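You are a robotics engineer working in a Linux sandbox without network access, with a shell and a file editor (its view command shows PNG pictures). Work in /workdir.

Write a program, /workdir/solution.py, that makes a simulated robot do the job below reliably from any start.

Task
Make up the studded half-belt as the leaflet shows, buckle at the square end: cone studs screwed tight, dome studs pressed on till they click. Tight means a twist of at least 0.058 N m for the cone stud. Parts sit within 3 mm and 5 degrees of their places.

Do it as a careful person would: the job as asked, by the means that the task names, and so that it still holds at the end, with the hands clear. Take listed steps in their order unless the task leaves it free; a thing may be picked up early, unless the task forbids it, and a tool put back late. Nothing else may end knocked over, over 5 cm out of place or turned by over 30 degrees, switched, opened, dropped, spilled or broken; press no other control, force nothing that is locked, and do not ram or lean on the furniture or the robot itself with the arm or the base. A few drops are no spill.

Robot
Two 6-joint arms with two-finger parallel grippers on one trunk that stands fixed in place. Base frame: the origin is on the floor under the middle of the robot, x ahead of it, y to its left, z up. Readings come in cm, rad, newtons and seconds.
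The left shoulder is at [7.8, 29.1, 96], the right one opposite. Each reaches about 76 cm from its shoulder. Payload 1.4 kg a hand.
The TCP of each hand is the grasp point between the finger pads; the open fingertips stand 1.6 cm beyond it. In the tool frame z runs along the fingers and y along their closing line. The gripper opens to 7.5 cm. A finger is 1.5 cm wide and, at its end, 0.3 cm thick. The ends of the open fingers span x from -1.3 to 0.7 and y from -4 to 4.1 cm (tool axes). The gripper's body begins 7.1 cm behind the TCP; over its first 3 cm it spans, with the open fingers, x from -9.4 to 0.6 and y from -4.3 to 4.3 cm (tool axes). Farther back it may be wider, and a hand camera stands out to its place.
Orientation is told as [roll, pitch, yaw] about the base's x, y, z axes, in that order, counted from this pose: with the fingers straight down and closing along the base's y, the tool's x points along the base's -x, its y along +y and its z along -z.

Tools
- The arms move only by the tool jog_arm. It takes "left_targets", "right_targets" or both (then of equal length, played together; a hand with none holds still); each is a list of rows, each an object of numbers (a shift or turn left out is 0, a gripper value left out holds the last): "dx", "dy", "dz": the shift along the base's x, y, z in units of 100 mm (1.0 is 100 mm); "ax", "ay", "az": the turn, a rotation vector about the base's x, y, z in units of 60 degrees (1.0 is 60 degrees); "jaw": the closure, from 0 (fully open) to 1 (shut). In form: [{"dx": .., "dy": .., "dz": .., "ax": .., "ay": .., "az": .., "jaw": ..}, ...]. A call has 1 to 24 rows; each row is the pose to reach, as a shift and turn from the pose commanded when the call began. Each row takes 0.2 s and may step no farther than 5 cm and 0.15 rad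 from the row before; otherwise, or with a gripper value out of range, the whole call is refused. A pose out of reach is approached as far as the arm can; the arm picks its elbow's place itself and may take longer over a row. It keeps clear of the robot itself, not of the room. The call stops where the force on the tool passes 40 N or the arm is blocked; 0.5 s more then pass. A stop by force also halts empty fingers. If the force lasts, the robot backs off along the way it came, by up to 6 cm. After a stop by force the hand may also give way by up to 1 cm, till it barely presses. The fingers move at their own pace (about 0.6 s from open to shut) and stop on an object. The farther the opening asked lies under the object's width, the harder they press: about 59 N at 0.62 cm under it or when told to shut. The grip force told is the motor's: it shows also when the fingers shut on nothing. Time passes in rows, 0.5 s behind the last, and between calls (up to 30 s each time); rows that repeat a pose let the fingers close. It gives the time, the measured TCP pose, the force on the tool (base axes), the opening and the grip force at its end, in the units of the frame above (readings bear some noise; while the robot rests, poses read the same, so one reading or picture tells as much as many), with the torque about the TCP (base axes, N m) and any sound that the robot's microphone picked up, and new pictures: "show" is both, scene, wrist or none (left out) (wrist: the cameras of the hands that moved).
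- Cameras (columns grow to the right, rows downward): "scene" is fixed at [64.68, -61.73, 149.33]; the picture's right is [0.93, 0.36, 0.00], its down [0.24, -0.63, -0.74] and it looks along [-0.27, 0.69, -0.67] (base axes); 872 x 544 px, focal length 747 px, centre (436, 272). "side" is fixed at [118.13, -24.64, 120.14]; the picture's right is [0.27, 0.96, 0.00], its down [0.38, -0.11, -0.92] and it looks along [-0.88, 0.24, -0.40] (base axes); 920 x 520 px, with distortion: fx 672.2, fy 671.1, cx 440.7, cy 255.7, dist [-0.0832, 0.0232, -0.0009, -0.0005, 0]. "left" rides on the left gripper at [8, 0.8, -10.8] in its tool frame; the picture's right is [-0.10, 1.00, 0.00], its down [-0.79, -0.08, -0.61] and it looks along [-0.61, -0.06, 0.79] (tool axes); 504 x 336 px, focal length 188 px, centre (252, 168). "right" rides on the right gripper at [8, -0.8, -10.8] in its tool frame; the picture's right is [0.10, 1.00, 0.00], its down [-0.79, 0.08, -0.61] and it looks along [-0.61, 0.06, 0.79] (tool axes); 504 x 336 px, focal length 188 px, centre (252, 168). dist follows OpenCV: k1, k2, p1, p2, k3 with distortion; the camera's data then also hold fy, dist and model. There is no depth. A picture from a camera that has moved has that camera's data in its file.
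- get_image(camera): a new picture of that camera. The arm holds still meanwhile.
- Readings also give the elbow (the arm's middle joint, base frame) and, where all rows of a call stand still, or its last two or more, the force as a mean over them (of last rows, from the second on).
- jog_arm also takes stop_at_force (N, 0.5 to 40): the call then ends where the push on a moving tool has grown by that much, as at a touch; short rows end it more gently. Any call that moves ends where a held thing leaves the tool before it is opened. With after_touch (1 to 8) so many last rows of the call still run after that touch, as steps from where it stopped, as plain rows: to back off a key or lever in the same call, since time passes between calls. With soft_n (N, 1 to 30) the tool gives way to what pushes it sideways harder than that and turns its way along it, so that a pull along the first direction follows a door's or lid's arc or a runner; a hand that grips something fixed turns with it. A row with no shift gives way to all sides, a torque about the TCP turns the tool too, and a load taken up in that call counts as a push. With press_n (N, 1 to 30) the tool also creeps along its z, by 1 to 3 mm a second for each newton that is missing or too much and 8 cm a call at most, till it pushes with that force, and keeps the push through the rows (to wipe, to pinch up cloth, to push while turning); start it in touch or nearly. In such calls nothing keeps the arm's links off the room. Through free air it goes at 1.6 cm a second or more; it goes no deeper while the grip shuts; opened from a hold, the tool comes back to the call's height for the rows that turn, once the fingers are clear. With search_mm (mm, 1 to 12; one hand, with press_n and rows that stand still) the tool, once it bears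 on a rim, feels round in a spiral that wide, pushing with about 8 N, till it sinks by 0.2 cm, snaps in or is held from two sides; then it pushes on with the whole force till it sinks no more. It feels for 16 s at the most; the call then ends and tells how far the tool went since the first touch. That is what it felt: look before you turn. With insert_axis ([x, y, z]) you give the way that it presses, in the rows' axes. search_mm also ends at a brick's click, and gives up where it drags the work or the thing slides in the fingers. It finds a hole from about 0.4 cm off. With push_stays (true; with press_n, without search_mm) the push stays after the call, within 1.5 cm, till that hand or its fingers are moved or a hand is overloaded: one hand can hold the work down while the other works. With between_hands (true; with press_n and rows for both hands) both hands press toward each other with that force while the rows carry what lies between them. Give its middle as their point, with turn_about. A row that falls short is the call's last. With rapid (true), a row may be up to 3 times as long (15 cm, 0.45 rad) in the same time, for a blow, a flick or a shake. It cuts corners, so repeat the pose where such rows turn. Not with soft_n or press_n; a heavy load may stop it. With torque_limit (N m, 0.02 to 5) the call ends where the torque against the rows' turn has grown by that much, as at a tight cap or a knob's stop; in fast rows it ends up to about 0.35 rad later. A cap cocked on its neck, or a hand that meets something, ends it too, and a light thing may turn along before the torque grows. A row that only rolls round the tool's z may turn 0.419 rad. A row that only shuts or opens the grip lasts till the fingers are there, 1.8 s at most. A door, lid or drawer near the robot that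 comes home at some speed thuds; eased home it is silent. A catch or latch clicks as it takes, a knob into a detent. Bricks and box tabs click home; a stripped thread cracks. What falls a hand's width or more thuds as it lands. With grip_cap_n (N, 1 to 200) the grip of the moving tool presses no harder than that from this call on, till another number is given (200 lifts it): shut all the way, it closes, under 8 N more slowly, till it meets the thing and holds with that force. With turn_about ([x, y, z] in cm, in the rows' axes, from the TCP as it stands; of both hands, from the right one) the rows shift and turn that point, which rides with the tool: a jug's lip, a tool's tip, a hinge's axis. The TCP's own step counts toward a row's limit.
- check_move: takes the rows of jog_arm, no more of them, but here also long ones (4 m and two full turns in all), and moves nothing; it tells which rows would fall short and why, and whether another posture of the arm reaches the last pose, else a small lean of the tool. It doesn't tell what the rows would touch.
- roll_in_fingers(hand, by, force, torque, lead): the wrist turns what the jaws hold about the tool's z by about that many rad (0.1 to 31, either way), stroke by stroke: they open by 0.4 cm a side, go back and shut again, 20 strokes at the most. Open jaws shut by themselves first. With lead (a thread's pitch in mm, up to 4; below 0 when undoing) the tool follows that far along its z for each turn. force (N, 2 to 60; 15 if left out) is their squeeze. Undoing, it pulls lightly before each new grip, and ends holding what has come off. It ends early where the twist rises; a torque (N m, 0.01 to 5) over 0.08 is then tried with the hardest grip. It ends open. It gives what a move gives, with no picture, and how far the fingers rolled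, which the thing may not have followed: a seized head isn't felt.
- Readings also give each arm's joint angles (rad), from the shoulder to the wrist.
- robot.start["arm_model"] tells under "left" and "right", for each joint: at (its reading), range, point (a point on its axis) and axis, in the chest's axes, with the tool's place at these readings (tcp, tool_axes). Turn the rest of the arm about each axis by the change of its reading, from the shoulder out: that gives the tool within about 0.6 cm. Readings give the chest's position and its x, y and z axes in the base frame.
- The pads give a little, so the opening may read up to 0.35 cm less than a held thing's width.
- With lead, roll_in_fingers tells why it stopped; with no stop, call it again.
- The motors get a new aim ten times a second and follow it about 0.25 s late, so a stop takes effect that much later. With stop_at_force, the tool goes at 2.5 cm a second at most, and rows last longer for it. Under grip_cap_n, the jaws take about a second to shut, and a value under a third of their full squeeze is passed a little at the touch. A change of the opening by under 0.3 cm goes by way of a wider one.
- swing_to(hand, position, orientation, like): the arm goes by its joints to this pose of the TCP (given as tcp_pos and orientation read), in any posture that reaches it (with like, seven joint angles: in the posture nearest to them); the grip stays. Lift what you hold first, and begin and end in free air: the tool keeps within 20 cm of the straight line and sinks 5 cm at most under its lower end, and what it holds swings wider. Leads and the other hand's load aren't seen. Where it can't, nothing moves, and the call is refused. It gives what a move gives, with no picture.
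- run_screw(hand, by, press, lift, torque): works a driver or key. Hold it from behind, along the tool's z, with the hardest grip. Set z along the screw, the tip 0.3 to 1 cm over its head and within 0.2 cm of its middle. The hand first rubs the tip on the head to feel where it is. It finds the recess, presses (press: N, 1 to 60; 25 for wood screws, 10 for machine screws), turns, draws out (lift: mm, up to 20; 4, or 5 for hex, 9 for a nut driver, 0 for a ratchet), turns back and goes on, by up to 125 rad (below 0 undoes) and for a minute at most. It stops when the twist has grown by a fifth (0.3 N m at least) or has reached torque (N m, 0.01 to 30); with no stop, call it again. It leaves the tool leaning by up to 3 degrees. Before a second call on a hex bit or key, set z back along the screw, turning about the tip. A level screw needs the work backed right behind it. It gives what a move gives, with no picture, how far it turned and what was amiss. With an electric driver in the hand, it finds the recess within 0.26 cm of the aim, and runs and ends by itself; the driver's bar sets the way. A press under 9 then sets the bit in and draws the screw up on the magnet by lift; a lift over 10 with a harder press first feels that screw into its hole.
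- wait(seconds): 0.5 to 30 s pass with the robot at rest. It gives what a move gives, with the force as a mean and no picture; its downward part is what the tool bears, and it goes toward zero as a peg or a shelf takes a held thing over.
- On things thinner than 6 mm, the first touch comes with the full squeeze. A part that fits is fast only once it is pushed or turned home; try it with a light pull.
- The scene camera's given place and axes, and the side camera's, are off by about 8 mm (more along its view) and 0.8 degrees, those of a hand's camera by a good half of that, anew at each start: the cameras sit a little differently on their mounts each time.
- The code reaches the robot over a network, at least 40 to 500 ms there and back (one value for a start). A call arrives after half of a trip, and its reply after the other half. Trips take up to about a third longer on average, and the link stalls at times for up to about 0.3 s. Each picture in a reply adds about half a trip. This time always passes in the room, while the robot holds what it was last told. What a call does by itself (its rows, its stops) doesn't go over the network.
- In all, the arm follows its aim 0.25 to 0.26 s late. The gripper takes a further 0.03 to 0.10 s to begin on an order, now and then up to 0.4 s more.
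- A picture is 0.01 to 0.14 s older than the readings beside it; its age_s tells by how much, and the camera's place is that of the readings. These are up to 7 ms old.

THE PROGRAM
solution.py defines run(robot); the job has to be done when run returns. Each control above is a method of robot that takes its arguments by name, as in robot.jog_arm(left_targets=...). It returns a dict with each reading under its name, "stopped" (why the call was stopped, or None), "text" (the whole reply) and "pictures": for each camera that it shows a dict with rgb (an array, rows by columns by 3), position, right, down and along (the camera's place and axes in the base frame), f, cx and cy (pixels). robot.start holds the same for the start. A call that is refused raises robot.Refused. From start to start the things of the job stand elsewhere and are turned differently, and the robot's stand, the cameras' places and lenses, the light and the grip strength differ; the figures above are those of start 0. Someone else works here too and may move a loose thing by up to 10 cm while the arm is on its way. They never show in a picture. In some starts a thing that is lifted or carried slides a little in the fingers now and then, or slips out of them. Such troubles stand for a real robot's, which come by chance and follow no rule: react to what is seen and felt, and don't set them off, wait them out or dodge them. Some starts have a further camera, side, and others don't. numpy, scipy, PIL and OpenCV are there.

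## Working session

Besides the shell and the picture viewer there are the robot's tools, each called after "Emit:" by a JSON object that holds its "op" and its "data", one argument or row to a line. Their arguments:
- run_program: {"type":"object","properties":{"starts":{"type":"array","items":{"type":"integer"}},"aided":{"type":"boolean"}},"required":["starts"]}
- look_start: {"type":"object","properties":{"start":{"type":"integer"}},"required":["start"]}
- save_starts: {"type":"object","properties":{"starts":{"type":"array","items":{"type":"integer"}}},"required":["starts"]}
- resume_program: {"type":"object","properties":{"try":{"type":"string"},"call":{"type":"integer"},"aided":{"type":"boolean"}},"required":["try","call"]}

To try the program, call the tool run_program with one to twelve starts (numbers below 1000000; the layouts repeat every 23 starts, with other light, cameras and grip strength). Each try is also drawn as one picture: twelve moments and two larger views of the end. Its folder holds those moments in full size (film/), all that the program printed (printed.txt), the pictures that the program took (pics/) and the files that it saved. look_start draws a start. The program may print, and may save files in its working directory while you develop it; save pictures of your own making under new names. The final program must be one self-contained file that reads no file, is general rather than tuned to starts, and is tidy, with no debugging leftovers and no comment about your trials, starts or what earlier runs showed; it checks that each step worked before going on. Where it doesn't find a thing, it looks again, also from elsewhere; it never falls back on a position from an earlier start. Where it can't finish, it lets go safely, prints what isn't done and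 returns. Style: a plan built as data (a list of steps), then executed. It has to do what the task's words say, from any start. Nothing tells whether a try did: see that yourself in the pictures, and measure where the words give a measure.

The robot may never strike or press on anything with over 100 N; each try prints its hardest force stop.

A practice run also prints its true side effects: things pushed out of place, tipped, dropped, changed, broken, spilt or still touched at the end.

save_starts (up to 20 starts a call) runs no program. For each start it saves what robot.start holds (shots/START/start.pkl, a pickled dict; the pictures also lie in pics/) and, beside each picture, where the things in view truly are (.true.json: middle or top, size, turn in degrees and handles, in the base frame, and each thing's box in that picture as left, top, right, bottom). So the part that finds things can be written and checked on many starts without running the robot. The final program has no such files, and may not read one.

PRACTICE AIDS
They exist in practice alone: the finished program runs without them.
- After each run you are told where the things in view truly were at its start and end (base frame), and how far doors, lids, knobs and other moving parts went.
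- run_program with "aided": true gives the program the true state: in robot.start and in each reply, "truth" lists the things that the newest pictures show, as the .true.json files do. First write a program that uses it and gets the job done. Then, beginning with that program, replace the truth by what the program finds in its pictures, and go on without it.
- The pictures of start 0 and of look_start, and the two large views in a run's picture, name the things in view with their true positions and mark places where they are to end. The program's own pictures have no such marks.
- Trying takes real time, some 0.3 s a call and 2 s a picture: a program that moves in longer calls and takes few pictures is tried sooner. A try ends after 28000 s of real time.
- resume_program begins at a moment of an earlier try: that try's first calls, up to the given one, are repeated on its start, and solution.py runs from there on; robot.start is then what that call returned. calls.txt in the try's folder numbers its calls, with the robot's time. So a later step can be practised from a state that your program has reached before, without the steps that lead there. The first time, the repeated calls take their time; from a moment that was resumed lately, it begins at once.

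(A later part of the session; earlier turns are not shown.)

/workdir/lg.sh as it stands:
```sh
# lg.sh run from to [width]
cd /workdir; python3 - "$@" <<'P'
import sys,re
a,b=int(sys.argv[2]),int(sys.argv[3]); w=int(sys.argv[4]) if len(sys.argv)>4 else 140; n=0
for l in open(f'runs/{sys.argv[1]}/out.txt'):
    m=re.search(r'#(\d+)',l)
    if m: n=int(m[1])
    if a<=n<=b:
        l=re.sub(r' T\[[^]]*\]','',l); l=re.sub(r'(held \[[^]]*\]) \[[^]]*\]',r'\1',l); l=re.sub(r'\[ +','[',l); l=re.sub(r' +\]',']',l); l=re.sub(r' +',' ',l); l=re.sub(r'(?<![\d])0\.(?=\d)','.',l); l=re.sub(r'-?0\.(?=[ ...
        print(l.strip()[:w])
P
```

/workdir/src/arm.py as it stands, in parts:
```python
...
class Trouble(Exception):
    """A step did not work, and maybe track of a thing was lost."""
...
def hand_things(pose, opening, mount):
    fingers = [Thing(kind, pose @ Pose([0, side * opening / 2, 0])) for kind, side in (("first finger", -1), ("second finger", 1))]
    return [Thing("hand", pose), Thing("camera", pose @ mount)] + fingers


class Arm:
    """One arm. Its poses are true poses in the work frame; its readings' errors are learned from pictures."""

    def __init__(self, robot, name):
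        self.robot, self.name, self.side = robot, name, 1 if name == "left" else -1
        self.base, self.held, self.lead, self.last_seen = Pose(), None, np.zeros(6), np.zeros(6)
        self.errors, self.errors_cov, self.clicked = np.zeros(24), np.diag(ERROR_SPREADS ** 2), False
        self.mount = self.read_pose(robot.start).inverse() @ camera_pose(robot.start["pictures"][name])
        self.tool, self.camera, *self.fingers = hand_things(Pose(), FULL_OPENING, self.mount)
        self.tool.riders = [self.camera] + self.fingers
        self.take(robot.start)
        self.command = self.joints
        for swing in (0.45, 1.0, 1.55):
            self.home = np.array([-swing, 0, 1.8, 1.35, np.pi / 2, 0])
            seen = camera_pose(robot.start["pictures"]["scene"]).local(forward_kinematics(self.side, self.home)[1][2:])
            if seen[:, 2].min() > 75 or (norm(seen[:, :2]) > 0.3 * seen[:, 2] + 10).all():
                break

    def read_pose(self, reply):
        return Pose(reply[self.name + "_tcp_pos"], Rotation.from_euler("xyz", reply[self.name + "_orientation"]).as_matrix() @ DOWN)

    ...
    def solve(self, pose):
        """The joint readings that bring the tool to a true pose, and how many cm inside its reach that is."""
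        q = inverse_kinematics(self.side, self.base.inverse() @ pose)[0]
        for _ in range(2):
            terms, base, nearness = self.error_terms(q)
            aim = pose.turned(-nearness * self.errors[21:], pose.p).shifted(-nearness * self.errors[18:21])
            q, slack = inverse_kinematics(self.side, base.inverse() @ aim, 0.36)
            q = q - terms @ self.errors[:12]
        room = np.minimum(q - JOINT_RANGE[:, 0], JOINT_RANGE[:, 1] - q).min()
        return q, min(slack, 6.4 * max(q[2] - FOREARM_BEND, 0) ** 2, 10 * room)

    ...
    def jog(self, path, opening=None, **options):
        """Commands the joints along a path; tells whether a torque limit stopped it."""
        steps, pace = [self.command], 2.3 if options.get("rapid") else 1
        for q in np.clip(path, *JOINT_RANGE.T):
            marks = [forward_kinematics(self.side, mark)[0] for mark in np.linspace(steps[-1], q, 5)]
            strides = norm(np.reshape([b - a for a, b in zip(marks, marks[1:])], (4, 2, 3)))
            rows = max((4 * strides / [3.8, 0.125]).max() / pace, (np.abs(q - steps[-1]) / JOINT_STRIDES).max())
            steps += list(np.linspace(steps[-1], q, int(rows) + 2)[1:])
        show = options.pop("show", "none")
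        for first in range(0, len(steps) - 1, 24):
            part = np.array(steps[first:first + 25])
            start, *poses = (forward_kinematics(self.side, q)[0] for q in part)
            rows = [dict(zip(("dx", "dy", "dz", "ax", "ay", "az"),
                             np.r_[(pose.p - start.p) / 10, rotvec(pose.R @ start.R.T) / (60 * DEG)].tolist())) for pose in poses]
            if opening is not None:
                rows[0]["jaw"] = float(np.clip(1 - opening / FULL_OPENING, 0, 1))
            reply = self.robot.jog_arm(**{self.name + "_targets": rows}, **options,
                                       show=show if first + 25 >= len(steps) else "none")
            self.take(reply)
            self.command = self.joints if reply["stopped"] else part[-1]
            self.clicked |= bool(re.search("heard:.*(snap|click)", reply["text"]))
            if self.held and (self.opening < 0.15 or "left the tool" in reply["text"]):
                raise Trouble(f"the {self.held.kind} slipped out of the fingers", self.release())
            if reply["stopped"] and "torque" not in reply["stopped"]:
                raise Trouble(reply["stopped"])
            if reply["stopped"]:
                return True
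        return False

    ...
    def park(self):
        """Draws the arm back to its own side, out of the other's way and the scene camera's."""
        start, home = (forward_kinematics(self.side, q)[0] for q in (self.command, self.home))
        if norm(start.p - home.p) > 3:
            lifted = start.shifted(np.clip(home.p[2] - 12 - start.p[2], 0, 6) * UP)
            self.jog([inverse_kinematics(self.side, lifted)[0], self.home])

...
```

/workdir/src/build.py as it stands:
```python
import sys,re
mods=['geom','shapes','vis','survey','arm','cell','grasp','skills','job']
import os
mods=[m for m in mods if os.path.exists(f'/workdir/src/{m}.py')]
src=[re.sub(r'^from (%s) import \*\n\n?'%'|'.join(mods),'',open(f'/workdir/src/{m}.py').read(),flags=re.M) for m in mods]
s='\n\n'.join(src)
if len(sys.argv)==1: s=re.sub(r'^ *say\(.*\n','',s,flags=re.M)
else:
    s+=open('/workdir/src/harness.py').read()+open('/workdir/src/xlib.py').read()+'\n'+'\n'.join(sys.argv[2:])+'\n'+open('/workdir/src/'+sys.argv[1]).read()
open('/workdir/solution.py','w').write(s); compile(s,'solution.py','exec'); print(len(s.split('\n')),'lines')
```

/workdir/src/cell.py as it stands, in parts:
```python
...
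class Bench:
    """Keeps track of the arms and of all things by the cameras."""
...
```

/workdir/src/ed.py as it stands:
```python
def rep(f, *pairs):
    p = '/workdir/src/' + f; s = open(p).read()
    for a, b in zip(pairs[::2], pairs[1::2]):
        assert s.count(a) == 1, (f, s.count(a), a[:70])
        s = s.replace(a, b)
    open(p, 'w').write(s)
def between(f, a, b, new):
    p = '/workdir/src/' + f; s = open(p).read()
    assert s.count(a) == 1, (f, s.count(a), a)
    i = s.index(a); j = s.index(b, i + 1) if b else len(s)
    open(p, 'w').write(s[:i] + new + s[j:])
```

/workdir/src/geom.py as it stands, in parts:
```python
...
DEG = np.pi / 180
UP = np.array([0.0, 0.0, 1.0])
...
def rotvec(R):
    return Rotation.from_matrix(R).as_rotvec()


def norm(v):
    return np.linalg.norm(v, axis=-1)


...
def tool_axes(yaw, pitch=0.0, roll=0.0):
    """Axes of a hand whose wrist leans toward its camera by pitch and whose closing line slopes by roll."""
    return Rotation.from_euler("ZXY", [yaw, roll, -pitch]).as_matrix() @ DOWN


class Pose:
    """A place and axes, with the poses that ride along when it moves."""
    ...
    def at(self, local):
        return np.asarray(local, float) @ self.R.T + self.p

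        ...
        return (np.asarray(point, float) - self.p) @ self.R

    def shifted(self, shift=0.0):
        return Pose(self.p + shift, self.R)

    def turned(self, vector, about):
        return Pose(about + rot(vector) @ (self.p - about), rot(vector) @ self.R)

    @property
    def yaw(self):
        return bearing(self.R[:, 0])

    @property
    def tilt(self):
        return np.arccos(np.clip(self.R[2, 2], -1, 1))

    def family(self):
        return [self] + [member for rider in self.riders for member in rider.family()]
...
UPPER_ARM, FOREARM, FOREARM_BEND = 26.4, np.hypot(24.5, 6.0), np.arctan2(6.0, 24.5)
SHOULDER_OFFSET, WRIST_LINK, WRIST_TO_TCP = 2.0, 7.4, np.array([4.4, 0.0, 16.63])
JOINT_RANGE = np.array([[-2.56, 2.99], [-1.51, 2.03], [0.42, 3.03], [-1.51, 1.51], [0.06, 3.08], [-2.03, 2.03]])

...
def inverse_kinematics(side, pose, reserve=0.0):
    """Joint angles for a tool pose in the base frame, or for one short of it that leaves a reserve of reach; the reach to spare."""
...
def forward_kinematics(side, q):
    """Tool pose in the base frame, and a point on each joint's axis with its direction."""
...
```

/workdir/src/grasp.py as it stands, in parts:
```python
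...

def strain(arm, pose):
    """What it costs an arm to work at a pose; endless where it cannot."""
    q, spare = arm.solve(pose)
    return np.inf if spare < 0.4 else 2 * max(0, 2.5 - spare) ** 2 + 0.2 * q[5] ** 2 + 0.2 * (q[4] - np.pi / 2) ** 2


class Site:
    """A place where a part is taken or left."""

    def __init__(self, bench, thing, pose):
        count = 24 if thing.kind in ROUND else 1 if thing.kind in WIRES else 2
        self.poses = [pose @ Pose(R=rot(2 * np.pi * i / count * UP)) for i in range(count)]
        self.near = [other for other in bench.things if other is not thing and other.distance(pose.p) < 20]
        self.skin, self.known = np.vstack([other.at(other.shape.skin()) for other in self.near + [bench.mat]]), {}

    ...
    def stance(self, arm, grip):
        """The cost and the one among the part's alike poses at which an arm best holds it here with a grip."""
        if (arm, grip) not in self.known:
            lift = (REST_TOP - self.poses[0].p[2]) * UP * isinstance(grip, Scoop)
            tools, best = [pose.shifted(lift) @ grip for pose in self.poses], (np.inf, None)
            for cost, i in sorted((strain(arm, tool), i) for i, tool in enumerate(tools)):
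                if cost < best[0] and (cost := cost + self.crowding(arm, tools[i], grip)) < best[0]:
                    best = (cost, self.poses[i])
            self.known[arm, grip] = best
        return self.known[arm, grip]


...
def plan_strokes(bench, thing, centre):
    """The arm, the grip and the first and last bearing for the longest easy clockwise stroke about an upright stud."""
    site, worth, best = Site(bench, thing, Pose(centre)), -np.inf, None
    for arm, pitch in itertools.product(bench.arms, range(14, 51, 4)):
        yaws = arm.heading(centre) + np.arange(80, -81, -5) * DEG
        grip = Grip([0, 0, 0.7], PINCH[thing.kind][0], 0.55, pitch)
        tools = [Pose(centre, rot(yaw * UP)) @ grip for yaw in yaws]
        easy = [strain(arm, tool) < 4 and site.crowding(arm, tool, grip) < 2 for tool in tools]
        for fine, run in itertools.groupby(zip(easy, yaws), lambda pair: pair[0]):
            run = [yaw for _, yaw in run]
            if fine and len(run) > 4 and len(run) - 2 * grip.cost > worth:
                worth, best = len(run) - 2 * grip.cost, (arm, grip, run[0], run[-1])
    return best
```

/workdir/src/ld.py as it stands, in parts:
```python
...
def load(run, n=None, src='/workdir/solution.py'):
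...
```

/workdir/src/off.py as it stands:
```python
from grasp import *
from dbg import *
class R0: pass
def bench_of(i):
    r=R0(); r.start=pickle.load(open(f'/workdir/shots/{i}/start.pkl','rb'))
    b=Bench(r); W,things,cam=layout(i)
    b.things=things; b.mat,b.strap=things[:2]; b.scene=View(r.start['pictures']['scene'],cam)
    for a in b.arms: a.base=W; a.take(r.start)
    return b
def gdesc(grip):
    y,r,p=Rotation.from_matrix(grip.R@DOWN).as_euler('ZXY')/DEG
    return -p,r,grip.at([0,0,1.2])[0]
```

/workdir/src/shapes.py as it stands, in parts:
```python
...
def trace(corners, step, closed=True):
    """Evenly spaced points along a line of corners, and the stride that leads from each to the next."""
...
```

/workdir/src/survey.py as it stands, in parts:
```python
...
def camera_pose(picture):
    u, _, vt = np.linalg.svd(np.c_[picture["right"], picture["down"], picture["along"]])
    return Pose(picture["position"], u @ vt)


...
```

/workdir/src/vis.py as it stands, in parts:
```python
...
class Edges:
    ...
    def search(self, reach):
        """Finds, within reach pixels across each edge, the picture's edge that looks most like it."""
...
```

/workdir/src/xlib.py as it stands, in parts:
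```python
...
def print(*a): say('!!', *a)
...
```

View /workdir/runs/039_start47/film.png

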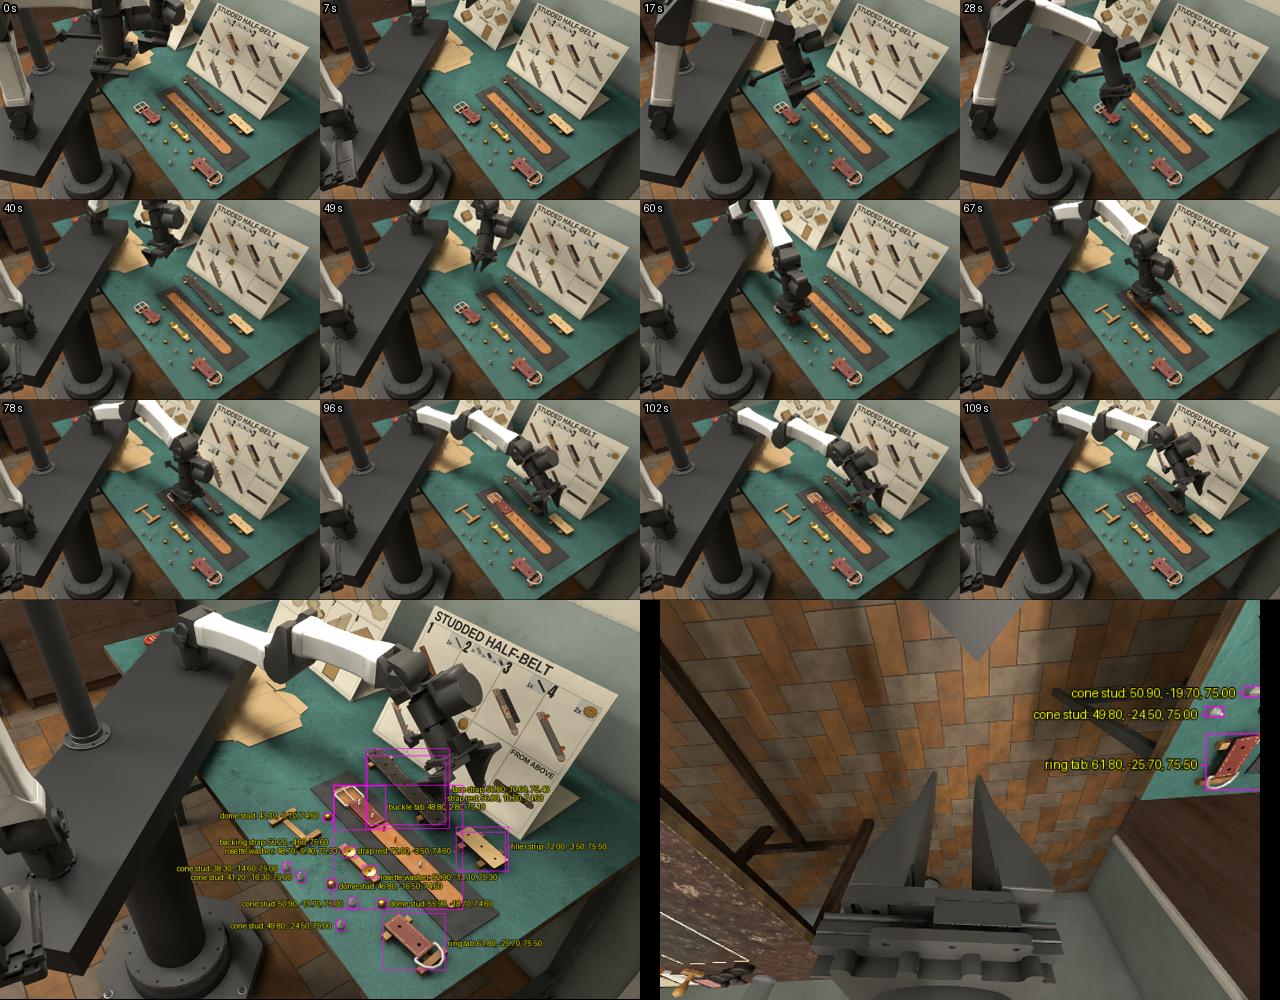

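```bash
cd /workdir/src; export OPENBLAS_NUM_THREADS=1; python - <<'E'
import pickle,numpy as np,glob
np.set_printoptions(precision=2,suppress=True,linewidth=200)
for f in sorted(glob.glob('/workdir/runs/*/log.pkl')):
    try: d=pickle.load(open(f,'rb'))
    except Exception as e: continue
    log=d[0] if isinstance(d,tuple) else d
    for a in ('left','right'):
        rows=[(r[a+'_joint angles'][3],np.hypot(*r[a+'_wrist_force'][:2]),bool(r['stopped'] and 'force on' in r['stopped'])) for n,name,kw,r in log if name=='jog_arm' and a+'_targets' in kw]
        if not rows: continue
        R=np.array(rows,float)
        if R[:,0].min()>0.72: continue
        s=''
        for lo,hi in ((0,.52),(.52,.6),(.6,.7),(.7,.9),(.9,1.3),(1.3,1.8),(1.8,3)):
            m=(R[:,0]>=lo)&(R[:,0]<hi); s+=f' {R[m,1].max():3.0f}/{m.sum():<3d}' if m.any() else '    -   '
        err=[l[8][:6] for l in d[1] if l[1]==a][-1:] if isinstance(d,tuple) and d[1] and len(d[1][0])>8 else []
        print(f.split('/')[3][:12].ljust(12),a[0],s,R[R[:,2]>0,0],err[0][2].round(2) if err else '')
E
```

```text
019_start0   l    8/11     -       -     10/20   11/25    8/58    5/35  [0.28] -0.0
019_start0   r     -       -      3/1     3/2     1/1     4/5      -    [] -0.02
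019_start18  r     -       -      8/2    12/40   10/11    7/30    4/14  [] 0.01
020_start0   r    8/19    8/1    10/1     6/1     7/1     4/2     1/2   [] 0.25
020_start18  l   27/13    8/1      -     12/65   11/137   7/82   17/30  [0.3  0.39 0.4  0.39 2.33] 0.0
020_start18  r    9/8      -       -     12/50   12/35    7/110   6/26  [] 0.01
020_start6   l    6/1      -       -       -      7/2     4/8     4/10  [] -0.02
020_start6   r    5/4      -       -       -       -      2/1     4/1   [] -0.01
024_start0   l     -      3/1     6/4    13/82    9/18    6/60    4/17  [] -0.0
024_start6   l     -      9/7    10/2    10/39    9/30    7/34    4/35  [] -0.01
024_start6   r     -     12/3    11/10   12/68   11/32    5/6    15/19  [1.91] 0.0
030_start23  l     -       -      9/5    11/91   10/59    7/152   4/24  [1.03 1.   0.94 0.89] -0.0
030_start26  l    7/12    9/3     9/11   10/62   14/104   5/20    5/11  [1.15] -0.02
030_start28  l     -       -     12/25   13/58   11/62    7/24    4/20  [] -0.0
030_start30  l   37/3    10/1    10/23   11/38   11/103   8/149   5/52  [0.79] -0.02
030_start30  r     -     10/1    12/24   11/46   13/25    5/8     3/9   [] 0.0
030_start37  l     -       -      3/1    11/41   10/93    8/79    4/32  [] 0.0
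030_start37  r     -     10/4    12/19   12/71   11/108   6/41    7/17  [] 0.01
030_start41  l     -       -     10/24   10/14    9/130   7/16    8/12  [] -0.0
030_start41  r     -       -     10/2    13/78   12/137   7/46    5/34  [] 0.0
030_start44  l    1/1     9/4     5/1    11/43    8/57    4/35    7/27  [] -0.02
032_start26  l     -      2/2     6/5     5/4     7/30    7/26    4/5   [] -0.0
032_start26  r     -       -      8/2     7/4     8/34    7/22    5/15  [] 0.01
032_start30  l     -       -     10/3     9/5     8/24    4/25    4/14  [] -0.01
032_start30  r     -       -      8/3     4/5     6/32    7/24    4/8   [] 0.01
032_start36  l     -       -     10/3    10/11    8/19    7/32    6/8   [] -0.01
032_start36  r     -       -      6/3     9/9     9/23    7/34    3/8   [] 0.0
032_start44  l     -       -      0/2     6/9     7/24    6/31    5/6   [] -0.01
032_start44  r     -       -      7/1     8/6     9/32    7/29    4/4   [] 0.01
035_start44  l    8/3     3/1     6/3    11/37   10/80    4/24    4/8   [] -0.03
035_start51  l     -       -      2/1     9/16    9/1     5/13    4/5   [] -0.01
035_start52  l     -     10/5     6/1    10/18    9/21    4/17    3/22  [] -0.0
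035_start66  l     -       -     11/4     5/2     8/26    4/5     5/18  [] -0.01
039_start104 l    8/2      -       -     11/34   11/151   6/20    5/19  [] -0.02
039_start118 l    6/3    11/4     8/5    12/57   10/94    8/35    3/9   [] -0.02
039_start128 r     -       -     10/9    12/66    9/100   6/52    4/12  [] -0.0
039_start143 l     -       -     11/17   11/47   10/108   6/21    4/17  [] -0.01
039_start146 l    9/2      -       -       -      7/6     4/8     4/47  [2.43] 0.02
039_start44  l    4/1      -      9/4    13/37   11/157   9/38    4/6   [] -0.01
039_start44  r     -      1/1    13/85   13/92   12/74    8/32    5/14  [] 0.0
039_start47  l     -     11/8      -      4/1    10/13    3/7      -    [0.58 0.58 0.57 0.59 0.58 0.57] -0.03
039_start63  l     -      5/1    11/4    11/51   10/74    9/44    4/6   [] -0.0
039_start63  r     -       -     12/50   12/94   11/104   8/46    5/29  [] -0.0
```

```bash
cd /workdir/src; export OPENBLAS_NUM_THREADS=1; cat > x7.py <<'E'
def run(robot):
    def j(rows, **k):
        r = robot.jog_arm(left_targets=rows, **k)
        __import__('builtins').print(r['left_tcp_pos'], r['left_joint angles'], r['left_wrist_force'], r['left_torque'], r['left_grip_width'], (r['stopped'] or '')[:80])
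    robot.get_image(camera='side'); robot.get_image(camera='scene'); robot.get_image(camera='left')
    for i in range(6): j([dict(dz=0.02), dict(dz=0.04)])
    for i in range(4): j([dict(dz=0.08*k) for k in (1, 2, 3)])
    robot.get_image(camera='side')
E
python build.py x7.py
```

```text
1752 lines
```

Emit:
{"op": "resume_program", "data": {
  "try": "039_start47",
  "call": 34
}}

```text
start 47: the program ran to its end; ended at 117 s after 14 calls; force stops 6, the hardest at 44 N; side effects: none; picture: runs/040_start47/film.png
truly, at the start (base frame, cm): buckle tab middle [37.5, -5.1, 75.5], turned -38.0 degrees; ring tab middle [61.8, -25.7, 75.5], turned 142.0 degrees; filler strip middle [72.0, -3.5, 75.5], turned -46.0 degrees; face strap middle [56.8, 10.6, 75.4], turned -50.0 degrees; rosette washer middle [48.7, -9.4, 75.3], turned -41.0 degrees; rosette washer middle [52.9, -13.1, 75.3], turned -41.0 degrees; cone stud middle [38.3, -14.6, 75.0], turned -115.0 degrees; cone stud middle [50.9, -19.7, 75.0], turned -10.0 degrees; cone stud middle [41.2, -16.3, 75.0], turned -32.0 degrees; cone stud middle [49.8, -24.5, 75.0], turned -126.0 degrees; dome stud middle [43.1, -0.7, 74.6], turned 170.0 degrees; dome stud middle [46.8, -16.5, 74.6], turned -19.0 degrees; dome stud middle [55.9, -18.7, 74.6], turned 132.0 degrees; brown box lid flap middle [25.3, 23.5, 74.1], turned to 0.0 degrees (shut 90.0, open 0.0); strap rest middle [37.6, -5.2, 74.6], turned -38.0 degrees; brown box lid middle [19.4, 29.4, 74.1], turned to 0.0 degrees (shut 90.0, open 0.0)
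truly, at the end (base frame, cm): buckle tab middle [48.8, 2.8, 75.1], turned -45.0 degrees; ring tab middle [61.8, -25.7, 75.5], turned 142.0 degrees; filler strip middle [72.0, -3.5, 75.5], turned -46.0 degrees; face strap middle [56.8, 10.6, 75.4], turned -50.0 degrees; rosette washer middle [48.7, -9.4, 75.3], turned -41.0 degrees; rosette washer middle [52.9, -13.1, 75.3], turned -41.0 degrees; cone stud middle [38.3, -14.6, 75.0], turned -115.0 degrees; cone stud middle [50.9, -19.7, 75.0], turned -10.0 degrees; cone stud middle [41.2, -16.3, 75.0], turned -32.0 degrees; cone stud middle [49.8, -24.5, 75.0], turned -126.0 degrees; dome stud middle [43.1, -0.7, 74.6], turned 170.0 degrees; dome stud middle [46.8, -16.5, 74.6], turned -19.0 degrees; dome stud middle [55.9, -18.7, 74.6], turned 132.0 degrees; strap rest middle [72.0, -3.5, 74.6], turned -46.0 degrees; backing strap middle [56.2, -4.6, 75.6], turned -45.0 degrees; strap rest middle [56.8, 10.6, 74.6], turned -50.0 degrees
truly, parts that move: brown box lid flap turns from 90 (shut) to 0 (open) degrees: 0 at the start, 0 to 0 on the way, 0 at the end; brown box lid turns from 90 (shut) to 0 (open) degrees: 0 at the start, 0 to 0 on the way, 0 at the end; brown box left lid wing turns from 90 (shut) to 0 (open) degrees: 0 at the start, 0 to 0 on the way, 0 at the end; brown box left back ear turns from 90 (shut) to 0 (open) degrees: 0 at the start, 0 to 0 on the way, 0 at the end
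[69.31, -2.43, 81.39] [0.473, 1.372, 0.0, 0.579, 0.18, 1.468, -0.393] [-14.6, 7.9, -0.7] [-0.02, -0.04, -0.01] 6.05 
[69.15, -2.35, 81.21] [0.473, 1.374, 0.0, 0.581, 0.185, 1.47, -0.393] [10.0, -4.7, -2.5] [0.01, 0.03, 0.0] 6.05 stopped in row 2 (left hand): the force on the tool passed its limit at 40 N (th
[69.18, -2.32, 81.74] [0.473, 1.36, 0.0, 0.588, 0.188, 1.468, -0.393] [-5.9, 2.8, -0.2] [0.01, -0.01, 0.0] 6.05 
[69.21, -2.36, 82.08] [0.473, 1.354, 0.0, 0.585, 0.195, 1.47, -0.393] [-6.2, 3.2, 1.1] [-0.05, -0.03, -0.01] 6.05 
[69.26, -2.39, 82.63] [0.473, 1.349, 0.0, 0.578, 0.204, 1.47, -0.393] [-15.2, 7.0, 1.1] [-0.04, -0.02, 0.04] 6.05 
[69.17, -2.31, 82.63] [0.473, 1.346, 0.0, 0.579, 0.215, 1.468, -0.393] [0.5, -0.5, -1.7] [-0.02, -0.03, 0.01] 6.05 
[68.59, -2.09, 83.86] [0.473, 1.311, 0.0, 0.579, 0.276, 1.468, -0.393] [10.0, -4.9, -0.9] [0.08, 0.09, -0.02] 6.05 stopped in row 3 (left hand): the force on the tool passed its limit at 40 N (th
[68.61, -2.09, 84.49] [0.473, 1.297, 0.0, 0.586, 0.276, 1.468, -0.393] [9.5, -5.6, -0.9] [0.0, 0.06, 0.0] 6.05 stopped in row 3 (left hand): the force on the tool passed its limit at 40 N (th
[68.49, -1.95, 85.29] [0.471, 1.279, 0.0, 0.59, 0.295, 1.468, -0.391] [8.4, -4.5, -0.8] [0.1, 0.14, 0.01] 6.05 stopped in row 3 (left hand): the force on the tool passed its limit at 40 N (th
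[68.06, -1.82, 86.52] [0.473, 1.251, 0.0, 0.583, 0.344, 1.468, -0.391] [8.6, -4.1, -0.3] [0.08, 0.07, -0.05] 6.05 stopped in row 3 (left hand): the force on the tool passed its limit at 40 N (th
```

```bash
cd /workdir/src; export OPENBLAS_NUM_THREADS=1; cat > x7.py <<'E'
def run(robot):
    P = __import__('builtins').print
    def j(rows, **k):
        r = robot.jog_arm(left_targets=rows, **k)
        P(r['left_tcp_pos'], r['left_joint angles'][1:5], r['left_wrist_force'], (r['stopped'] or '')[11:17], (r['stopped'] or '')[70:77])
    def out(d, n=2, up=0): j([dict(dx=0.089*d*k/n, dy=-0.0456*d*k/n, dz=0.1*up*k/n) for k in range(1, n+1)])
    out(-1.0)
    for i in range(9): out(0.15)
    P('fast'); out(-2); out(2.5, 1); out(-2)
    P('low'); out(0, 2, -2.5)
    for i in range(7): out(0.4)
    robot.get_image(camera='side'); robot.get_image(camera='left')
E
python build.py x7.py
```

```text
1756 lines
```

Emit:
{"op": "resume_program", "data": {
  "try": "039_start47",
  "call": 34
}}

```text
start 47: the program ran to its end; ended at 130 s after 23 calls; force stops 10, the hardest at 44 N; side effects: none; picture: runs/041_start47/film.png
truly, at the start (base frame, cm): buckle tab middle [37.5, -5.1, 75.5], turned -38.0 degrees; ring tab middle [61.8, -25.7, 75.5], turned 142.0 degrees; filler strip middle [72.0, -3.5, 75.5], turned -46.0 degrees; face strap middle [56.8, 10.6, 75.4], turned -50.0 degrees; rosette washer middle [48.7, -9.4, 75.3], turned -41.0 degrees; rosette washer middle [52.9, -13.1, 75.3], turned -41.0 degrees; cone stud middle [38.3, -14.6, 75.0], turned -115.0 degrees; cone stud middle [50.9, -19.7, 75.0], turned -10.0 degrees; cone stud middle [41.2, -16.3, 75.0], turned -32.0 degrees; cone stud middle [49.8, -24.5, 75.0], turned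 -126.0 degrees; dome stud middle [43.1, -0.7, 74.6], turned 170.0 degrees; dome stud middle [46.8, -16.5, 74.6], turned -19.0 degrees; dome stud middle [55.9, -18.7, 74.6], turned 132.0 degrees; brown box lid flap middle [25.3, 23.5, 74.1], turned to 0.0 degrees (shut 90.0, open 0.0); strap rest middle [37.6, -5.2, 74.6], turned -38.0 degrees; brown box lid middle [19.4, 29.4, 74.1], turned to 0.0 degrees (shut 90.0, open 0.0)
truly, at the end (base frame, cm): buckle tab middle [48.8, 2.8, 75.1], turned -45.0 degrees; ring tab middle [61.8, -25.7, 75.5], turned 142.0 degrees; filler strip middle [72.5, -3.4, 75.5], turned -49.0 degrees; face strap middle [57.4, 10.8, 75.4], turned -50.0 degrees; rosette washer middle [48.7, -9.4, 75.3], turned -41.0 degrees; rosette washer middle [52.9, -13.1, 75.3], turned -41.0 degrees; cone stud middle [38.3, -14.6, 75.0], turned -115.0 degrees; cone stud middle [50.9, -19.7, 75.0], turned -10.0 degrees; cone stud middle [41.2, -16.3, 75.0], turned -32.0 degrees; cone stud middle [49.8, -24.5, 75.0], turned -126.0 degrees; dome stud middle [43.1, -0.7, 74.6], turned 170.0 degrees; dome stud middle [46.8, -16.5, 74.6], turned -19.0 degrees; dome stud middle [55.9, -18.7, 74.6], turned 132.0 degrees; strap rest middle [72.6, -3.4, 74.6], turned -49.0 degrees; backing strap middle [56.2, -4.6, 75.6], turned -45.0 degrees; strap rest middle [56.8, 10.6, 74.6], turned -50.0 degrees
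truly, parts that move: brown box lid flap turns from 90 (shut) to 0 (open) degrees: 0 at the start, 0 to 0 on the way, 0 at the end; brown box lid turns from 90 (shut) to 0 (open) degrees: 0 at the start, 0 to 0 on the way, 0 at the end
[68.08, -1.77, 80.26] [1.3, 0.0, 0.752, 0.108] [12.1, -6.5, -3.6]  
[68.67, -2.17, 81.41] [1.3, 0.0, 0.733, 0.091] [-10.3, 5.9, 1.7]  
[68.86, -2.17, 81.53] [1.309, 0.0, 0.71, 0.101] [-9.8, 4.8, 1.2]  
[68.89, -2.26, 81.46] [1.316, 0.0, 0.698, 0.106] [-10.2, 4.7, 1.6]  
[69.03, -2.27, 81.41] [1.33, 0.0, 0.67, 0.122] [-8.7, 5.1, 1.2]  
[69.17, -2.38, 81.43] [1.342, 0.0, 0.646, 0.133] [-11.6, 6.2, 1.1]  
[69.26, -2.41, 81.55] [1.351, 0.0, 0.623, 0.147] [-9.6, 4.9, 1.3]  
[69.35, -2.46, 81.28] [1.375, 0.0, 0.583, 0.169] [-10.7, 6.1, 0.9]  
[68.63, -2.17, 79.24] [1.396, 0.0, 0.585, 0.19] [-10.8, 4.5, -2.9] row 2  t 40 N 
[68.75, -2.21, 79.44] [1.395, 0.0, 0.586, 0.185] [10.2, -4.9, -2.8] row 2  t 40 N 
fast
[66.76, -1.19, 78.94] [1.25, 0.0, 0.894, 0.038] [9.0, -4.6, -2.3]  
[69.46, -2.58, 80.18] [1.443, 0.0, 0.475, 0.223] [-6.5, 2.6, 2.4]  
[69.08, -2.38, 79.56] [1.4, 0.0, 0.588, 0.155] [-21.5, 10.8, -4.6] row 1  t 44 N 
low
[69.64, -2.76, 79.01] [1.429, 0.0, 0.578, 0.093] [-0.3, -0.1, 0.2]  
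[69.58, -2.83, 78.58] [1.435, 0.0, 0.588, 0.077] [1.6, -1.3, -3.2] row 2  t 41 N 
[69.76, -2.94, 78.95] [1.435, 0.0, 0.585, 0.068] [1.5, 0.2, -3.3] row 2  t 40 N 
[70.01, -3.07, 79.59] [1.422, 0.0, 0.6, 0.042] [9.3, -3.2, -1.8] row 2  t 41 N 
[70.24, -2.91, 79.65] [1.429, 0.0, 0.586, 0.042] [-8.3, 3.5, -3.0] row 2  t 40 N 
[70.37, -2.82, 79.54] [1.435, 0.0, 0.585, 0.038] [1.0, 0.2, -4.0] row 2  t 40 N 
[70.25, -2.7, 79.01] [1.44, 0.0, 0.586, 0.04] [-4.6, 2.3, -2.8] row 2  t 40 N 
[70.45, -2.68, 79.26] [1.44, 0.0, 0.583, 0.033] [-5.6, 2.7, -4.1] row 2  t 42 N
```

```bash
cd /workdir/src; export OPENBLAS_NUM_THREADS=1; cat > x7.py <<'E'
def run(robot):
    P = __import__('builtins').print
    b = Bench(robot); arm = b.arms[0]; start = arm.read_pose(robot.start)
    def ok(pose):
        row = dict(zip(("dx", "dy", "dz", "ax", "ay", "az"), np.r_[(pose.p - start.p) / 10, rotvec(pose.R @ start.R.T) / (60 * DEG)].tolist()))
        far = dict(row, dx=row['dx'] + (38 - pose.p[0]) / 10)
        t = robot.check_move(left_targets=[dict(far, dz=0), far, row])['text']
        return 'body' not in t and 'itself' not in t and 'meet' not in t, t
    for y, z, yaw, pitch in ((10, 76, -39, 12), (10, 76, 0, 0), (10, 76, -39, -15), (10, 76, -70, 0), (10, 76, -100, 0), (10, 76, -135, 0), (0, 76, -50, 10), (10, 81, -39, 12), (10, 84, -39, 12), (10, 76, -39, 35)):
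        lo, hi = 12, 36
        for i in range(7):
            m = (lo + hi) / 2; good, t = ok(Pose([m, y, z], tool_axes(yaw * DEG, pitch * DEG)))
            if good: hi = m
            else: lo = m; why = t
        pose = Pose([hi, y, z], tool_axes(yaw * DEG, pitch * DEG)); h = hand_things(pose, 5, arm.mount)
        P(y, z, yaw, pitch, round(hi, 1), 'cam', h[1].p, 'minx', [round(pose.at(s.corners)[:, 0].min(), 1) for s in h[0].shape.solids])
    P(why[:300])
E
python build.py x7.py; cat > t11.py <<'E'
from off import *
import os
floor=np.array(list(itertools.product(range(24,77,4),range(-28,25,4),[75])))
floor=floor[norm(floor[:,:2]-[50,-3])<29]
for i in sorted(int(d) for d in os.listdir('../shots')):
    pic=json.load(open(f'../shots/{i}/pics/000_scene.json')); cam=camera_pose(pic); s=''; bad=0
    for side in (1,-1):
        for swing in (0.45,1.0,1.55,2.3):
            pose,pts,_=forward_kinematics(side,np.array([-swing, 0, 1.8, 1.35, np.pi / 2, 0]))
            P=trace(np.vstack([pts[1:5],pose.p]),3,False)[0]-cam.p
            rays=floor-cam.p; rays/=norm(rays)[:,None]
            n=(norm(np.cross(rays[:,None],P)).min(1)<7).sum(); s+=f' {n:3d}'; bad+=n*(swing==.45)
        s+=' |'
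    if bad: print(i,cam.p.round(),s)
E
python t11.py
```

```text
1761 lines
3 [ 12. -65. 135.]    0   0   0   0 | 128 162   0   0 |
5 [ 48. -69. 143.]    0   0   0   0 |   1   0   0   0 |
8 [ 41. -68. 140.]    0   0   0   0 |  15   0   0   0 |
10 [ 48. -66. 150.]    0   0   0   0 |   2   0   0   0 |
16 [ 24. -82. 132.]    0   0   0   0 |  65  21   0   0 |
19 [ 44. -56. 161.]    0   0   0   0 |   1   0   0   0 |
102 [ 43. -66. 144.]    0   0   0   0 |  13   0   0   0 |
104 [  8.  58. 142.]  156 142   6   0 |   0   0   0   0 |
108 [  5.  58. 136.]  142 162  81   0 |   0   0   0   0 |
114 [ 43. -64. 149.]    0   0   0   0 |  10   0   0   0 |
125 [ 47. -70. 138.]    0   0   0   0 |   1   0   0   0 |
127 [ 10. -65. 138.]    0   0   0   0 | 136 162   1   0 |
141 [  9. -59. 141.]    0   0   0   0 | 151 153   5   0 |
143 [ 19.  65. 134.]  139 141   0   0 |   0   0   0   0 |
146 [ 36. -54. 156.]    0   0   0   0 |  15   0   0   0 |
150 [  0. -60. 138.]    0   0   0   0 | 131 156 140   6 |
```

Emit:
{"op": "run_program", "data": {
  "starts": [146],
  "aided": true
}}

```text
start 146: the program ran to its end; ended at 10 s after 70 calls; force stops 0; side effects: none; picture: runs/042_start146/film.png
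truly, at the start (base frame, cm): buckle tab middle [23.0, 11.9, 75.5], turned -39.0 degrees; ring tab middle [46.0, -13.6, 75.5], turned 132.0 degrees; filler strip middle [66.2, 2.9, 75.5], turned -67.0 degrees; face strap middle [47.8, 20.8, 75.4], turned -40.0 degrees; rosette washer middle [37.4, 1.2, 75.3], turned -34.0 degrees; rosette washer middle [42.1, -1.9, 75.3], turned -34.0 degrees; cone stud middle [26.4, 1.9, 75.0], turned 57.0 degrees; cone stud middle [29.4, -0.2, 75.0], turned -15.0 degrees; cone stud middle [37.0, -4.6, 75.0], turned -83.0 degrees; cone stud middle [38.4, -14.1, 75.0], turned -154.0 degrees; dome stud middle [32.4, -3.6, 74.6], turned -74.0 degrees; dome stud middle [33.7, 6.4, 74.6], turned 29.0 degrees; dome stud middle [36.0, -8.6, 74.6], turned -29.0 degrees; strap rest middle [23.1, 11.8, 74.6], turned -39.0 degrees; washer rest middle [39.8, -0.4, 74.6], turned -34.0 degrees; strap rest middle [45.9, -13.5, 74.6], turned -48.0 degrees
truly, at the end (base frame, cm): buckle tab middle [23.0, 11.9, 75.5], turned -39.0 degrees; ring tab middle [46.0, -13.6, 75.5], turned 132.0 degrees; filler strip middle [66.2, 2.9, 75.5], turned -67.0 degrees; face strap middle [47.8, 20.8, 75.4], turned -40.0 degrees; rosette washer middle [37.4, 1.2, 75.3], turned -34.0 degrees; rosette washer middle [42.1, -1.9, 75.3], turned -34.0 degrees; cone stud middle [26.4, 1.9, 75.0], turned 57.0 degrees; cone stud middle [29.4, -0.2, 75.0], turned -15.0 degrees; cone stud middle [37.0, -4.6, 75.0], turned -83.0 degrees; cone stud middle [38.4, -14.1, 75.0], turned -154.0 degrees; dome stud middle [32.4, -3.6, 74.6], turned -74.0 degrees; dome stud middle [33.7, 6.4, 74.6], turned 29.0 degrees; dome stud middle [36.0, -8.6, 74.6], turned -29.0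 degrees; strap rest middle [23.1, 11.8, 74.6], turned -39.0 degrees; washer rest middle [39.8, -0.4, 74.6], turned -34.0 degrees; strap rest middle [45.9, -13.5, 74.6], turned -48.0 degrees
10 76 -39 12 25.9 cam [18.51 17.1  84.97] minx [np.float64(20.5), np.float64(20.1), np.float64(15.4)]
10 76 0 0 12.2 cam [ 4.08 10.89 86.89] minx [np.float64(11.6), np.float64(12.2), np.float64(3.2)]
10 76 -39 -15 12.2 cam [ 8.85 13.84 88.62] minx [np.float64(10.0), np.float64(11.9), np.float64(6.3)]
10 76 -70 0 12.2 cam [10.25 17.92 86.89] minx [np.float64(7.3), np.float64(8.4), np.float64(7.0)]
10 76 -100 0 24.0 cam [26.28 17.83 86.89] minx [np.float64(17.4), np.float64(18.6), np.float64(21.8)]
10 76 -135 0 27.4 cam [33.73 15.11 86.89] minx [np.float64(17.2), np.float64(18.5), np.float64(25.8)]
0 76 -50 10 36 cam [30.33  8.13 85.32] minx [np.float64(30.6), np.float64(30.7), np.float64(27.1)]
10 81 -39 12 21.4 cam [14.01 17.1  89.97] minx [np.float64(16.0), np.float64(15.6), np.float64(10.9)]
10 84 -39 12 20.1 cam [12.7  17.1  92.97] minx [np.float64(14.7), np.float64(14.3), np.float64(9.6)]
10 76 -39 35 28.3 cam [18.85 18.8  80.28] minx [np.float64(19.9), np.float64(16.9), np.float64(15.0)]
left hand would fall short: row 3 (row 3: the arm would meet the robot's body; short by 0.3 cm and 0.0 rad; no clear posture reaches the last pose from here; it does with the tool turned by [-0.175, 0.14, -0.157] rad about the base axes)
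```

```bash
cd /workdir; sh lg.sh 039_start128 30 60 170; sh lg.sh 039_start44 119 192 170
```

```text
#30 l [-.06 .06 -.14] .2 M.87
seat buckle tab .9 [-.01 -.05 .04] .46 strap [.01 0 0] .09 [[-.11 -.04 -.02] foot .8 tilt 0 yaw -45.0]
== filler strip .0 #30 t=75.5 real=69
take Scoop right cost 10.8 pitch 30 roll -60 at [-4.38 .4 .95] from [19.06 10.69 1.17] to [-26. 8. 0] spare 2.2 8.1
#33 r [-.3 -.35 -.39] .5 M.94
#35 r [.03 .01 -.01] .1 M.91
got #41 F[6.6 4.3 -2.9] w.51 g20.9
#42 r [.38 .31 .03] .5 M.85 held [-.01 -.01 .01] m=.91 [[.53 -.03 -.26] foot 2.2 tilt 29 yaw -1.0]
#50 the right forearm leant on something, up to 6 N
#51 right hand out of reach, approached as far as the arm can: row 1 (row 1: the arm would meet the robot's body;
#52 the right forearm leant on something, up to 5 N
#52 r [-.02 0 -.2] .2 M.54 filler strip:.3
!! Trouble: the filler strip is not where it should be
== filler strip .0 #57 t=None real=120
take Grip left cost 2.6 pitch 26 roll 0 at [0 0 .6] from [-25.14 8.53 0] to [.02 -.03 1.93] spare 7.7 3.8
#58 l [.04 .03 .13] .4 M.85
#60 l [-.06 -.01 .02] .1 M.84
#119 l [0 -.07 -.08] .3 M.93
seat rosette washer .68 [0 .01 .04] .0 strap [.07 .03 0] .1 [[.04 .08 -.02] foot 1.7 tilt 0 yaw -25.0]
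== rosette washer 11.2 #119 t=235.3 real=202
take Grip right cost 2.0 pitch 42 roll 0 at [0 0 .29] from [2.17 -8.02 1.17] to [11.27 .05 2.88] spare 7.1 3.3
#122 r [.17 -.03 .09] .2 M.85
#126 r [.02 -.08 -.16] .1 M.82
#129 r [.01 .06 .12] .1 M.84
#133 r [-.01 .01 .03] .1 M.85
got #135 F[-1.9 -1.3 -.7] w2.42 g21.3
#136 r [.2 -.12 .08] .2 M.80 held [-.01 0 -.01] m=.94 [[-.06 .07 .02] foot 4.3 tilt 0 yaw -9.0]
#141 r [-.02 0 0] .1 M.77 held [-.01 0 0] m=.87 [[-.02 .07 .01] foot 3.1 tilt 0 yaw -8.0]
#144 r [.02 -.01 0] .0 M.78 held [-.01 0 0] m=.81 [[-.09 .1 -.02] foot 3.0 tilt 0 yaw -9.0]
#149 r [0 -.01 .06] .1 M.77 held [0 0 0] m=.42 [[-.07 .02 .06] foot 2.1 tilt 0 yaw -9.0]
sunk .72 ahead .11 [-.01 -.03 .36] [-.01 -.03 .36] #149 F[-5.2 -2.7 1.4] w2.3 g23.7
#151 r [-.05 .02 -.19] .1 M.79
seat rosette washer .58 [0 0 0] .0 strap [.17 .06 0] .23 [[-.12 0 .02] foot 1.7 tilt 0 yaw -9.0]
!! Trouble: the rosette washer does not sit in its place
== rosette washer 11.2 #155 t=None real=248
take Grip right cost 4.2 pitch 42 roll 0 at [0 0 .29] from [11.24 .19 1.73] to [11.32 .07 2.88] spare 3.2 3.2
#157 r [.02 -.01 .18] .2 M.81
#161 r [.04 .04 .04] .0 M.75
got #163 F[7.9 3.3 -3.8] w2.28 g20.8
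#164 r [-.06 -.06 -.09] .5 M.79 held [-.01 0 0] m=.92 [[0 .07 -.03] foot 3.5 tilt 1 yaw -8.0]
#168 r [.01 -.01 .08] .2 M.78 held [0 0 0] m=.83 [[.03 .12 -.07] foot 3.0 tilt 0 yaw -9.0]
#170 r [.01 -.01 0] .1 M.77 held [0 0 0] m=.81 [[-.04 .08 -.07] foot 3.1 tilt 0 yaw -9.0]
#175 r [.04 .06 .04] .2 M.79 held [-.15 .06 -.1] m=.92 [[-.04 -.02 -.04] foot 2.2 tilt 17 yaw -10.0]
sunk .11 ahead .55 [.16 .58 .97] [.16 .58 .97] #175 F[-5.8 -2.5 4.4] w2.28 g21.2
#177 r [-.08 -.01 -.08] .2 M.74 held [0 0 0] m=.86 [[-.05 -.05 .05] foot 3.9 tilt 3 yaw -9.0]
#179 r [.1 -.06 -.02] .0 M.75 held [0 0 0] m=.89 [[-.05 .01 -.03] foot 3.0 tilt 3 yaw -9.0]
#181 r [-.07 .01 -.01] .2 M.74 held [0 0 0] m=.91 [[-.02 .01 .01] foot 3.0 tilt 3 yaw -9.0]
#187 r [.01 .01 .15] .2 M.76 held [0 0 0] m=.62 [[-.06 0 .07] foot 2.3 tilt 14 yaw -10.0]
sunk .23 ahead .78 [.07 .08 .85] [.07 .08 .85] #187 F[-4. -1.2 6.8] w2.28 g20.4
#191 r [.06 -.1 -.24] .3 M.76
seat rosette washer .8 [0 0 -.01] .0 strap [.08 .06 0] -.23 [[-.03 -.05 .03] foot 1.7 tilt 0 yaw -10.0]
== cone stud 11.2 #191 t=356.1 real=324
take Grip right cost 1.6 pitch 42 roll 0 at [0 0 .75] from [8.59 -15.27 0] to [11.28 .02 3.17] spare 10.4 3.2
#192 r [-.06 -.06 .14] .2 M.83
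```

```bash
cd /workdir/src; export OPENBLAS_NUM_THREADS=1; python - <<'E'
import pickle,numpy as np,glob
from geom import *
from shapes import trace
np.set_printoptions(precision=1,suppress=True,linewidth=200)
def gaps(side,q):
    pose,pts,_=forward_kinematics(side,q)
    out=[]
    for P in (np.linspace(pts[1],pts[2],6)[3:],np.linspace(pts[2],pts[3],9),np.linspace(pts[3],pts[4],3),pose.at([(8.5,0,-11),(-9.4,5,-8),(-9.4,-5,-8)])):
        out.append(norm(np.maximum(P[:,[0,2]]-[16,84.5],0)).min())
    return np.array(out)
allr=[]
for f in sorted(glob.glob('/workdir/runs/0[23]*/log.pkl')):
    d=pickle.load(open(f,'rb')); log=d[0] if isinstance(d,tuple) else d
    for n,name,kw,r in log:
        if name!='jog_arm': continue
        a='left' if 'left_targets' in kw else 'right'
        g=gaps(1 if a=='left' else -1,np.delete(r[a+'_joint angles'],2))
        m=re.search(r"(\w+ leant on.*|robot's body)",r['text'])
        if m and not ('146' in f and n>14): print(f[14:26],n,a,g,m[0][:50])
        elif not m: allr.append(g)
print(np.percentile(allr,[0,0.1,1],axis=0))
E
grep -h -B1 -A1 "heard" ../runs/039_start63/out.txt | grep -v look | cut -c1-120 | head
```

```text
035_start36/ 49 right [17.6  6.1  5.8  8.3] forearm leant on something, up to 5 N
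035_start36/ 50 right [17.6  6.1  5.8  8.3] robot's body
035_start36/ 51 right [18.6  7.9  6.8  8.1] forearm leant on something, up to 7 N
035_start59/ 53 right [17.6  6.2  5.7  7.8] robot's body
035_start59/ 54 right [18.6  8.1  6.6  7.5] forearm leant on something, up to 6 N
039_start128 50 right [17.5  6.2  5.9  8.1] forearm leant on something, up to 6 N
039_start128 51 right [17.5  6.1  5.8  8.1] robot's body
039_start128 52 right [18.5  8.   6.9  8.1] forearm leant on something, up to 5 N
039_start146 13 left [26.8 18.8 13.   2. ] robot's body
039_start146 14 left [26.7 18.8 12.9  2. ] robot's body
[[13.7  6.2  5.9  2.1]
 [14.5  8.9  7.9  2.7]
 [15.8 18.8 16.2  6. ]]
   #512 heard: snap
--
   #531 heard: snap
--
   #548 heard: snap
```

```bash
cd /workdir/src; export OPENBLAS_NUM_THREADS=1; cp -r ../src ../tmp/src_ctx7a; cat > /tmp/e.py <<'E'
import sys; sys.path.insert(0,'/workdir/src')
from ed import *
open('/workdir/src/geom.py','a').write('''

def trunk_gap(side, q):
    """How much room the forearm and the hand have to the front edge of the plate that the arms stand on."""
    pose, points, _ = forward_kinematics(side, q)
    marks = np.vstack([np.linspace(*points[2:4], 5), points[4], pose.at([(8.5, 0, -11), (-9.4, 5, -8), (-9.4, -5, -8)])])
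    return (norm(np.maximum(marks[:, ::2] - TRUNK_EDGE, 0)) - np.repeat([8.5, 2.6], [6, 3])).min()
''')
rep('geom.py','JOINT_RANGE =','TRUNK_EDGE = np.array([16.0, 84.5])  # x and z\nJOINT_RANGE =')
between('arm.py','        for swing in (0.45, 1.0, 1.55):','    def read_pose','''        self.home = parking_posture(self.side, robot.start["pictures"]["scene"]["position"])
        self.reserve, self.awkward = 0.36, []  # cm of reach left unused; postures in which there was trouble

''')
rep('arm.py','''class Arm:''','''def parking_posture(side, eye):
    """The posture, swung outward no farther than needed, in which an arm hides next to nothing of the bench from an eye."""
    rays = np.array(list(itertools.product(range(28, 73, 4), range(-26, 23, 4), [75]))) - eye
    postures = [np.array([-swing, 0, 1.8, 1.35, np.pi / 2, 0]) for swing in (0.45, 1.0, 1.6, 2.4)]
    limbs = [trace(forward_kinematics(side, q)[1][1:5], 3, closed=False)[0] for q in postures]
    limbs = [np.vstack([points, points[-1] - 8 * UP, points[-1] - 16 * UP]) - eye for points in limbs]
    hidden = [np.mean(norm(np.cross(rays[:, None], points)).min(1) < 7 * norm(rays)) for points in limbs]
    return postures[np.argmin(hidden + 0.02 * np.arange(4))]


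class Arm:''',
'aim, 0.36)','aim, self.reserve)',
'''        return q, min(slack, 6.4 * max(q[2] - FOREARM_BEND, 0) ** 2, 10 * room)''',
'''        return q, min(slack - self.reserve, 6.4 * max(q[2] - FOREARM_BEND, 0) ** 2 - self.reserve, 10 * room - 0.4)''',
'''            self.command = self.joints if reply["stopped"] else part[-1]
''','''            short = "out of reach" in reply["text"]
            self.command = self.joints if reply["stopped"] or short else part[-1]
''',
'''            if reply["stopped"] and "torque" not in reply["stopped"]:
                raise Trouble(reply["stopped"])
''','''            if short:
                raise Trouble(f"the {self.name} arm fell short of a pose")
            if reply["stopped"] and "torque" not in reply["stopped"]:
                if self.joints[2] < 0.68:  # near full stretch, the joints' friction alone reads as a great force
                    self.reserve += max(self.solve(self.tool)[1], 0) + 0.25
                raise Trouble(reply["stopped"])
''',
'''    @property
    def root(self):''','''    def strain(self, pose):
        """What it costs to work at a pose; endless where the arm cannot."""
        q, spare = self.solve(pose)
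        if spare < 0.04 or (spare := min(spare, trunk_gap(self.side, q))) < 0.04:
            return np.inf
        shunned = sum(3 * np.exp(-(norm(q - other) / 0.4) ** 2) for other in self.awkward)
        return 2 * max(0, 2.15 - spare) ** 2 + 0.2 * q[5] ** 2 + 0.2 * (q[4] - np.pi / 2) ** 2 + shunned

    @property
    def root(self):''',
'''            self.jog([inverse_kinematics(self.side, lifted)[0], self.home])''',
'''            self.jog([inverse_kinematics(self.side, lifted, 1.5)[0], self.home])''')
between('grasp.py','def strain(arm, pose):','class Site:','')
rep('grasp.py','(strain(arm, tool), i)','(arm.strain(tool), i)','[strain(arm, tool) < 4','[arm.strain(tool) < 4')
E
python /tmp/e.py; grep -n "strain(\|solve(.*)\[1\]" {arm,cell,grasp,skills,job}.py
```

```text
arm.py:140:                    self.reserve += max(self.solve(self.tool)[1], 0) + 0.25
arm.py:248:    def strain(self, pose):
cell.py:144:            if not self.loose(kind) and arm.solve(spot)[1] > 1:
grasp.py:87:            for cost, i in sorted((arm.strain(tool), i) for i, tool in enumerate(tools)):
grasp.py:136:        easy = [arm.strain(tool) < 4 and site.crowding(arm, tool, grip) < 2 for tool in tools]
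```

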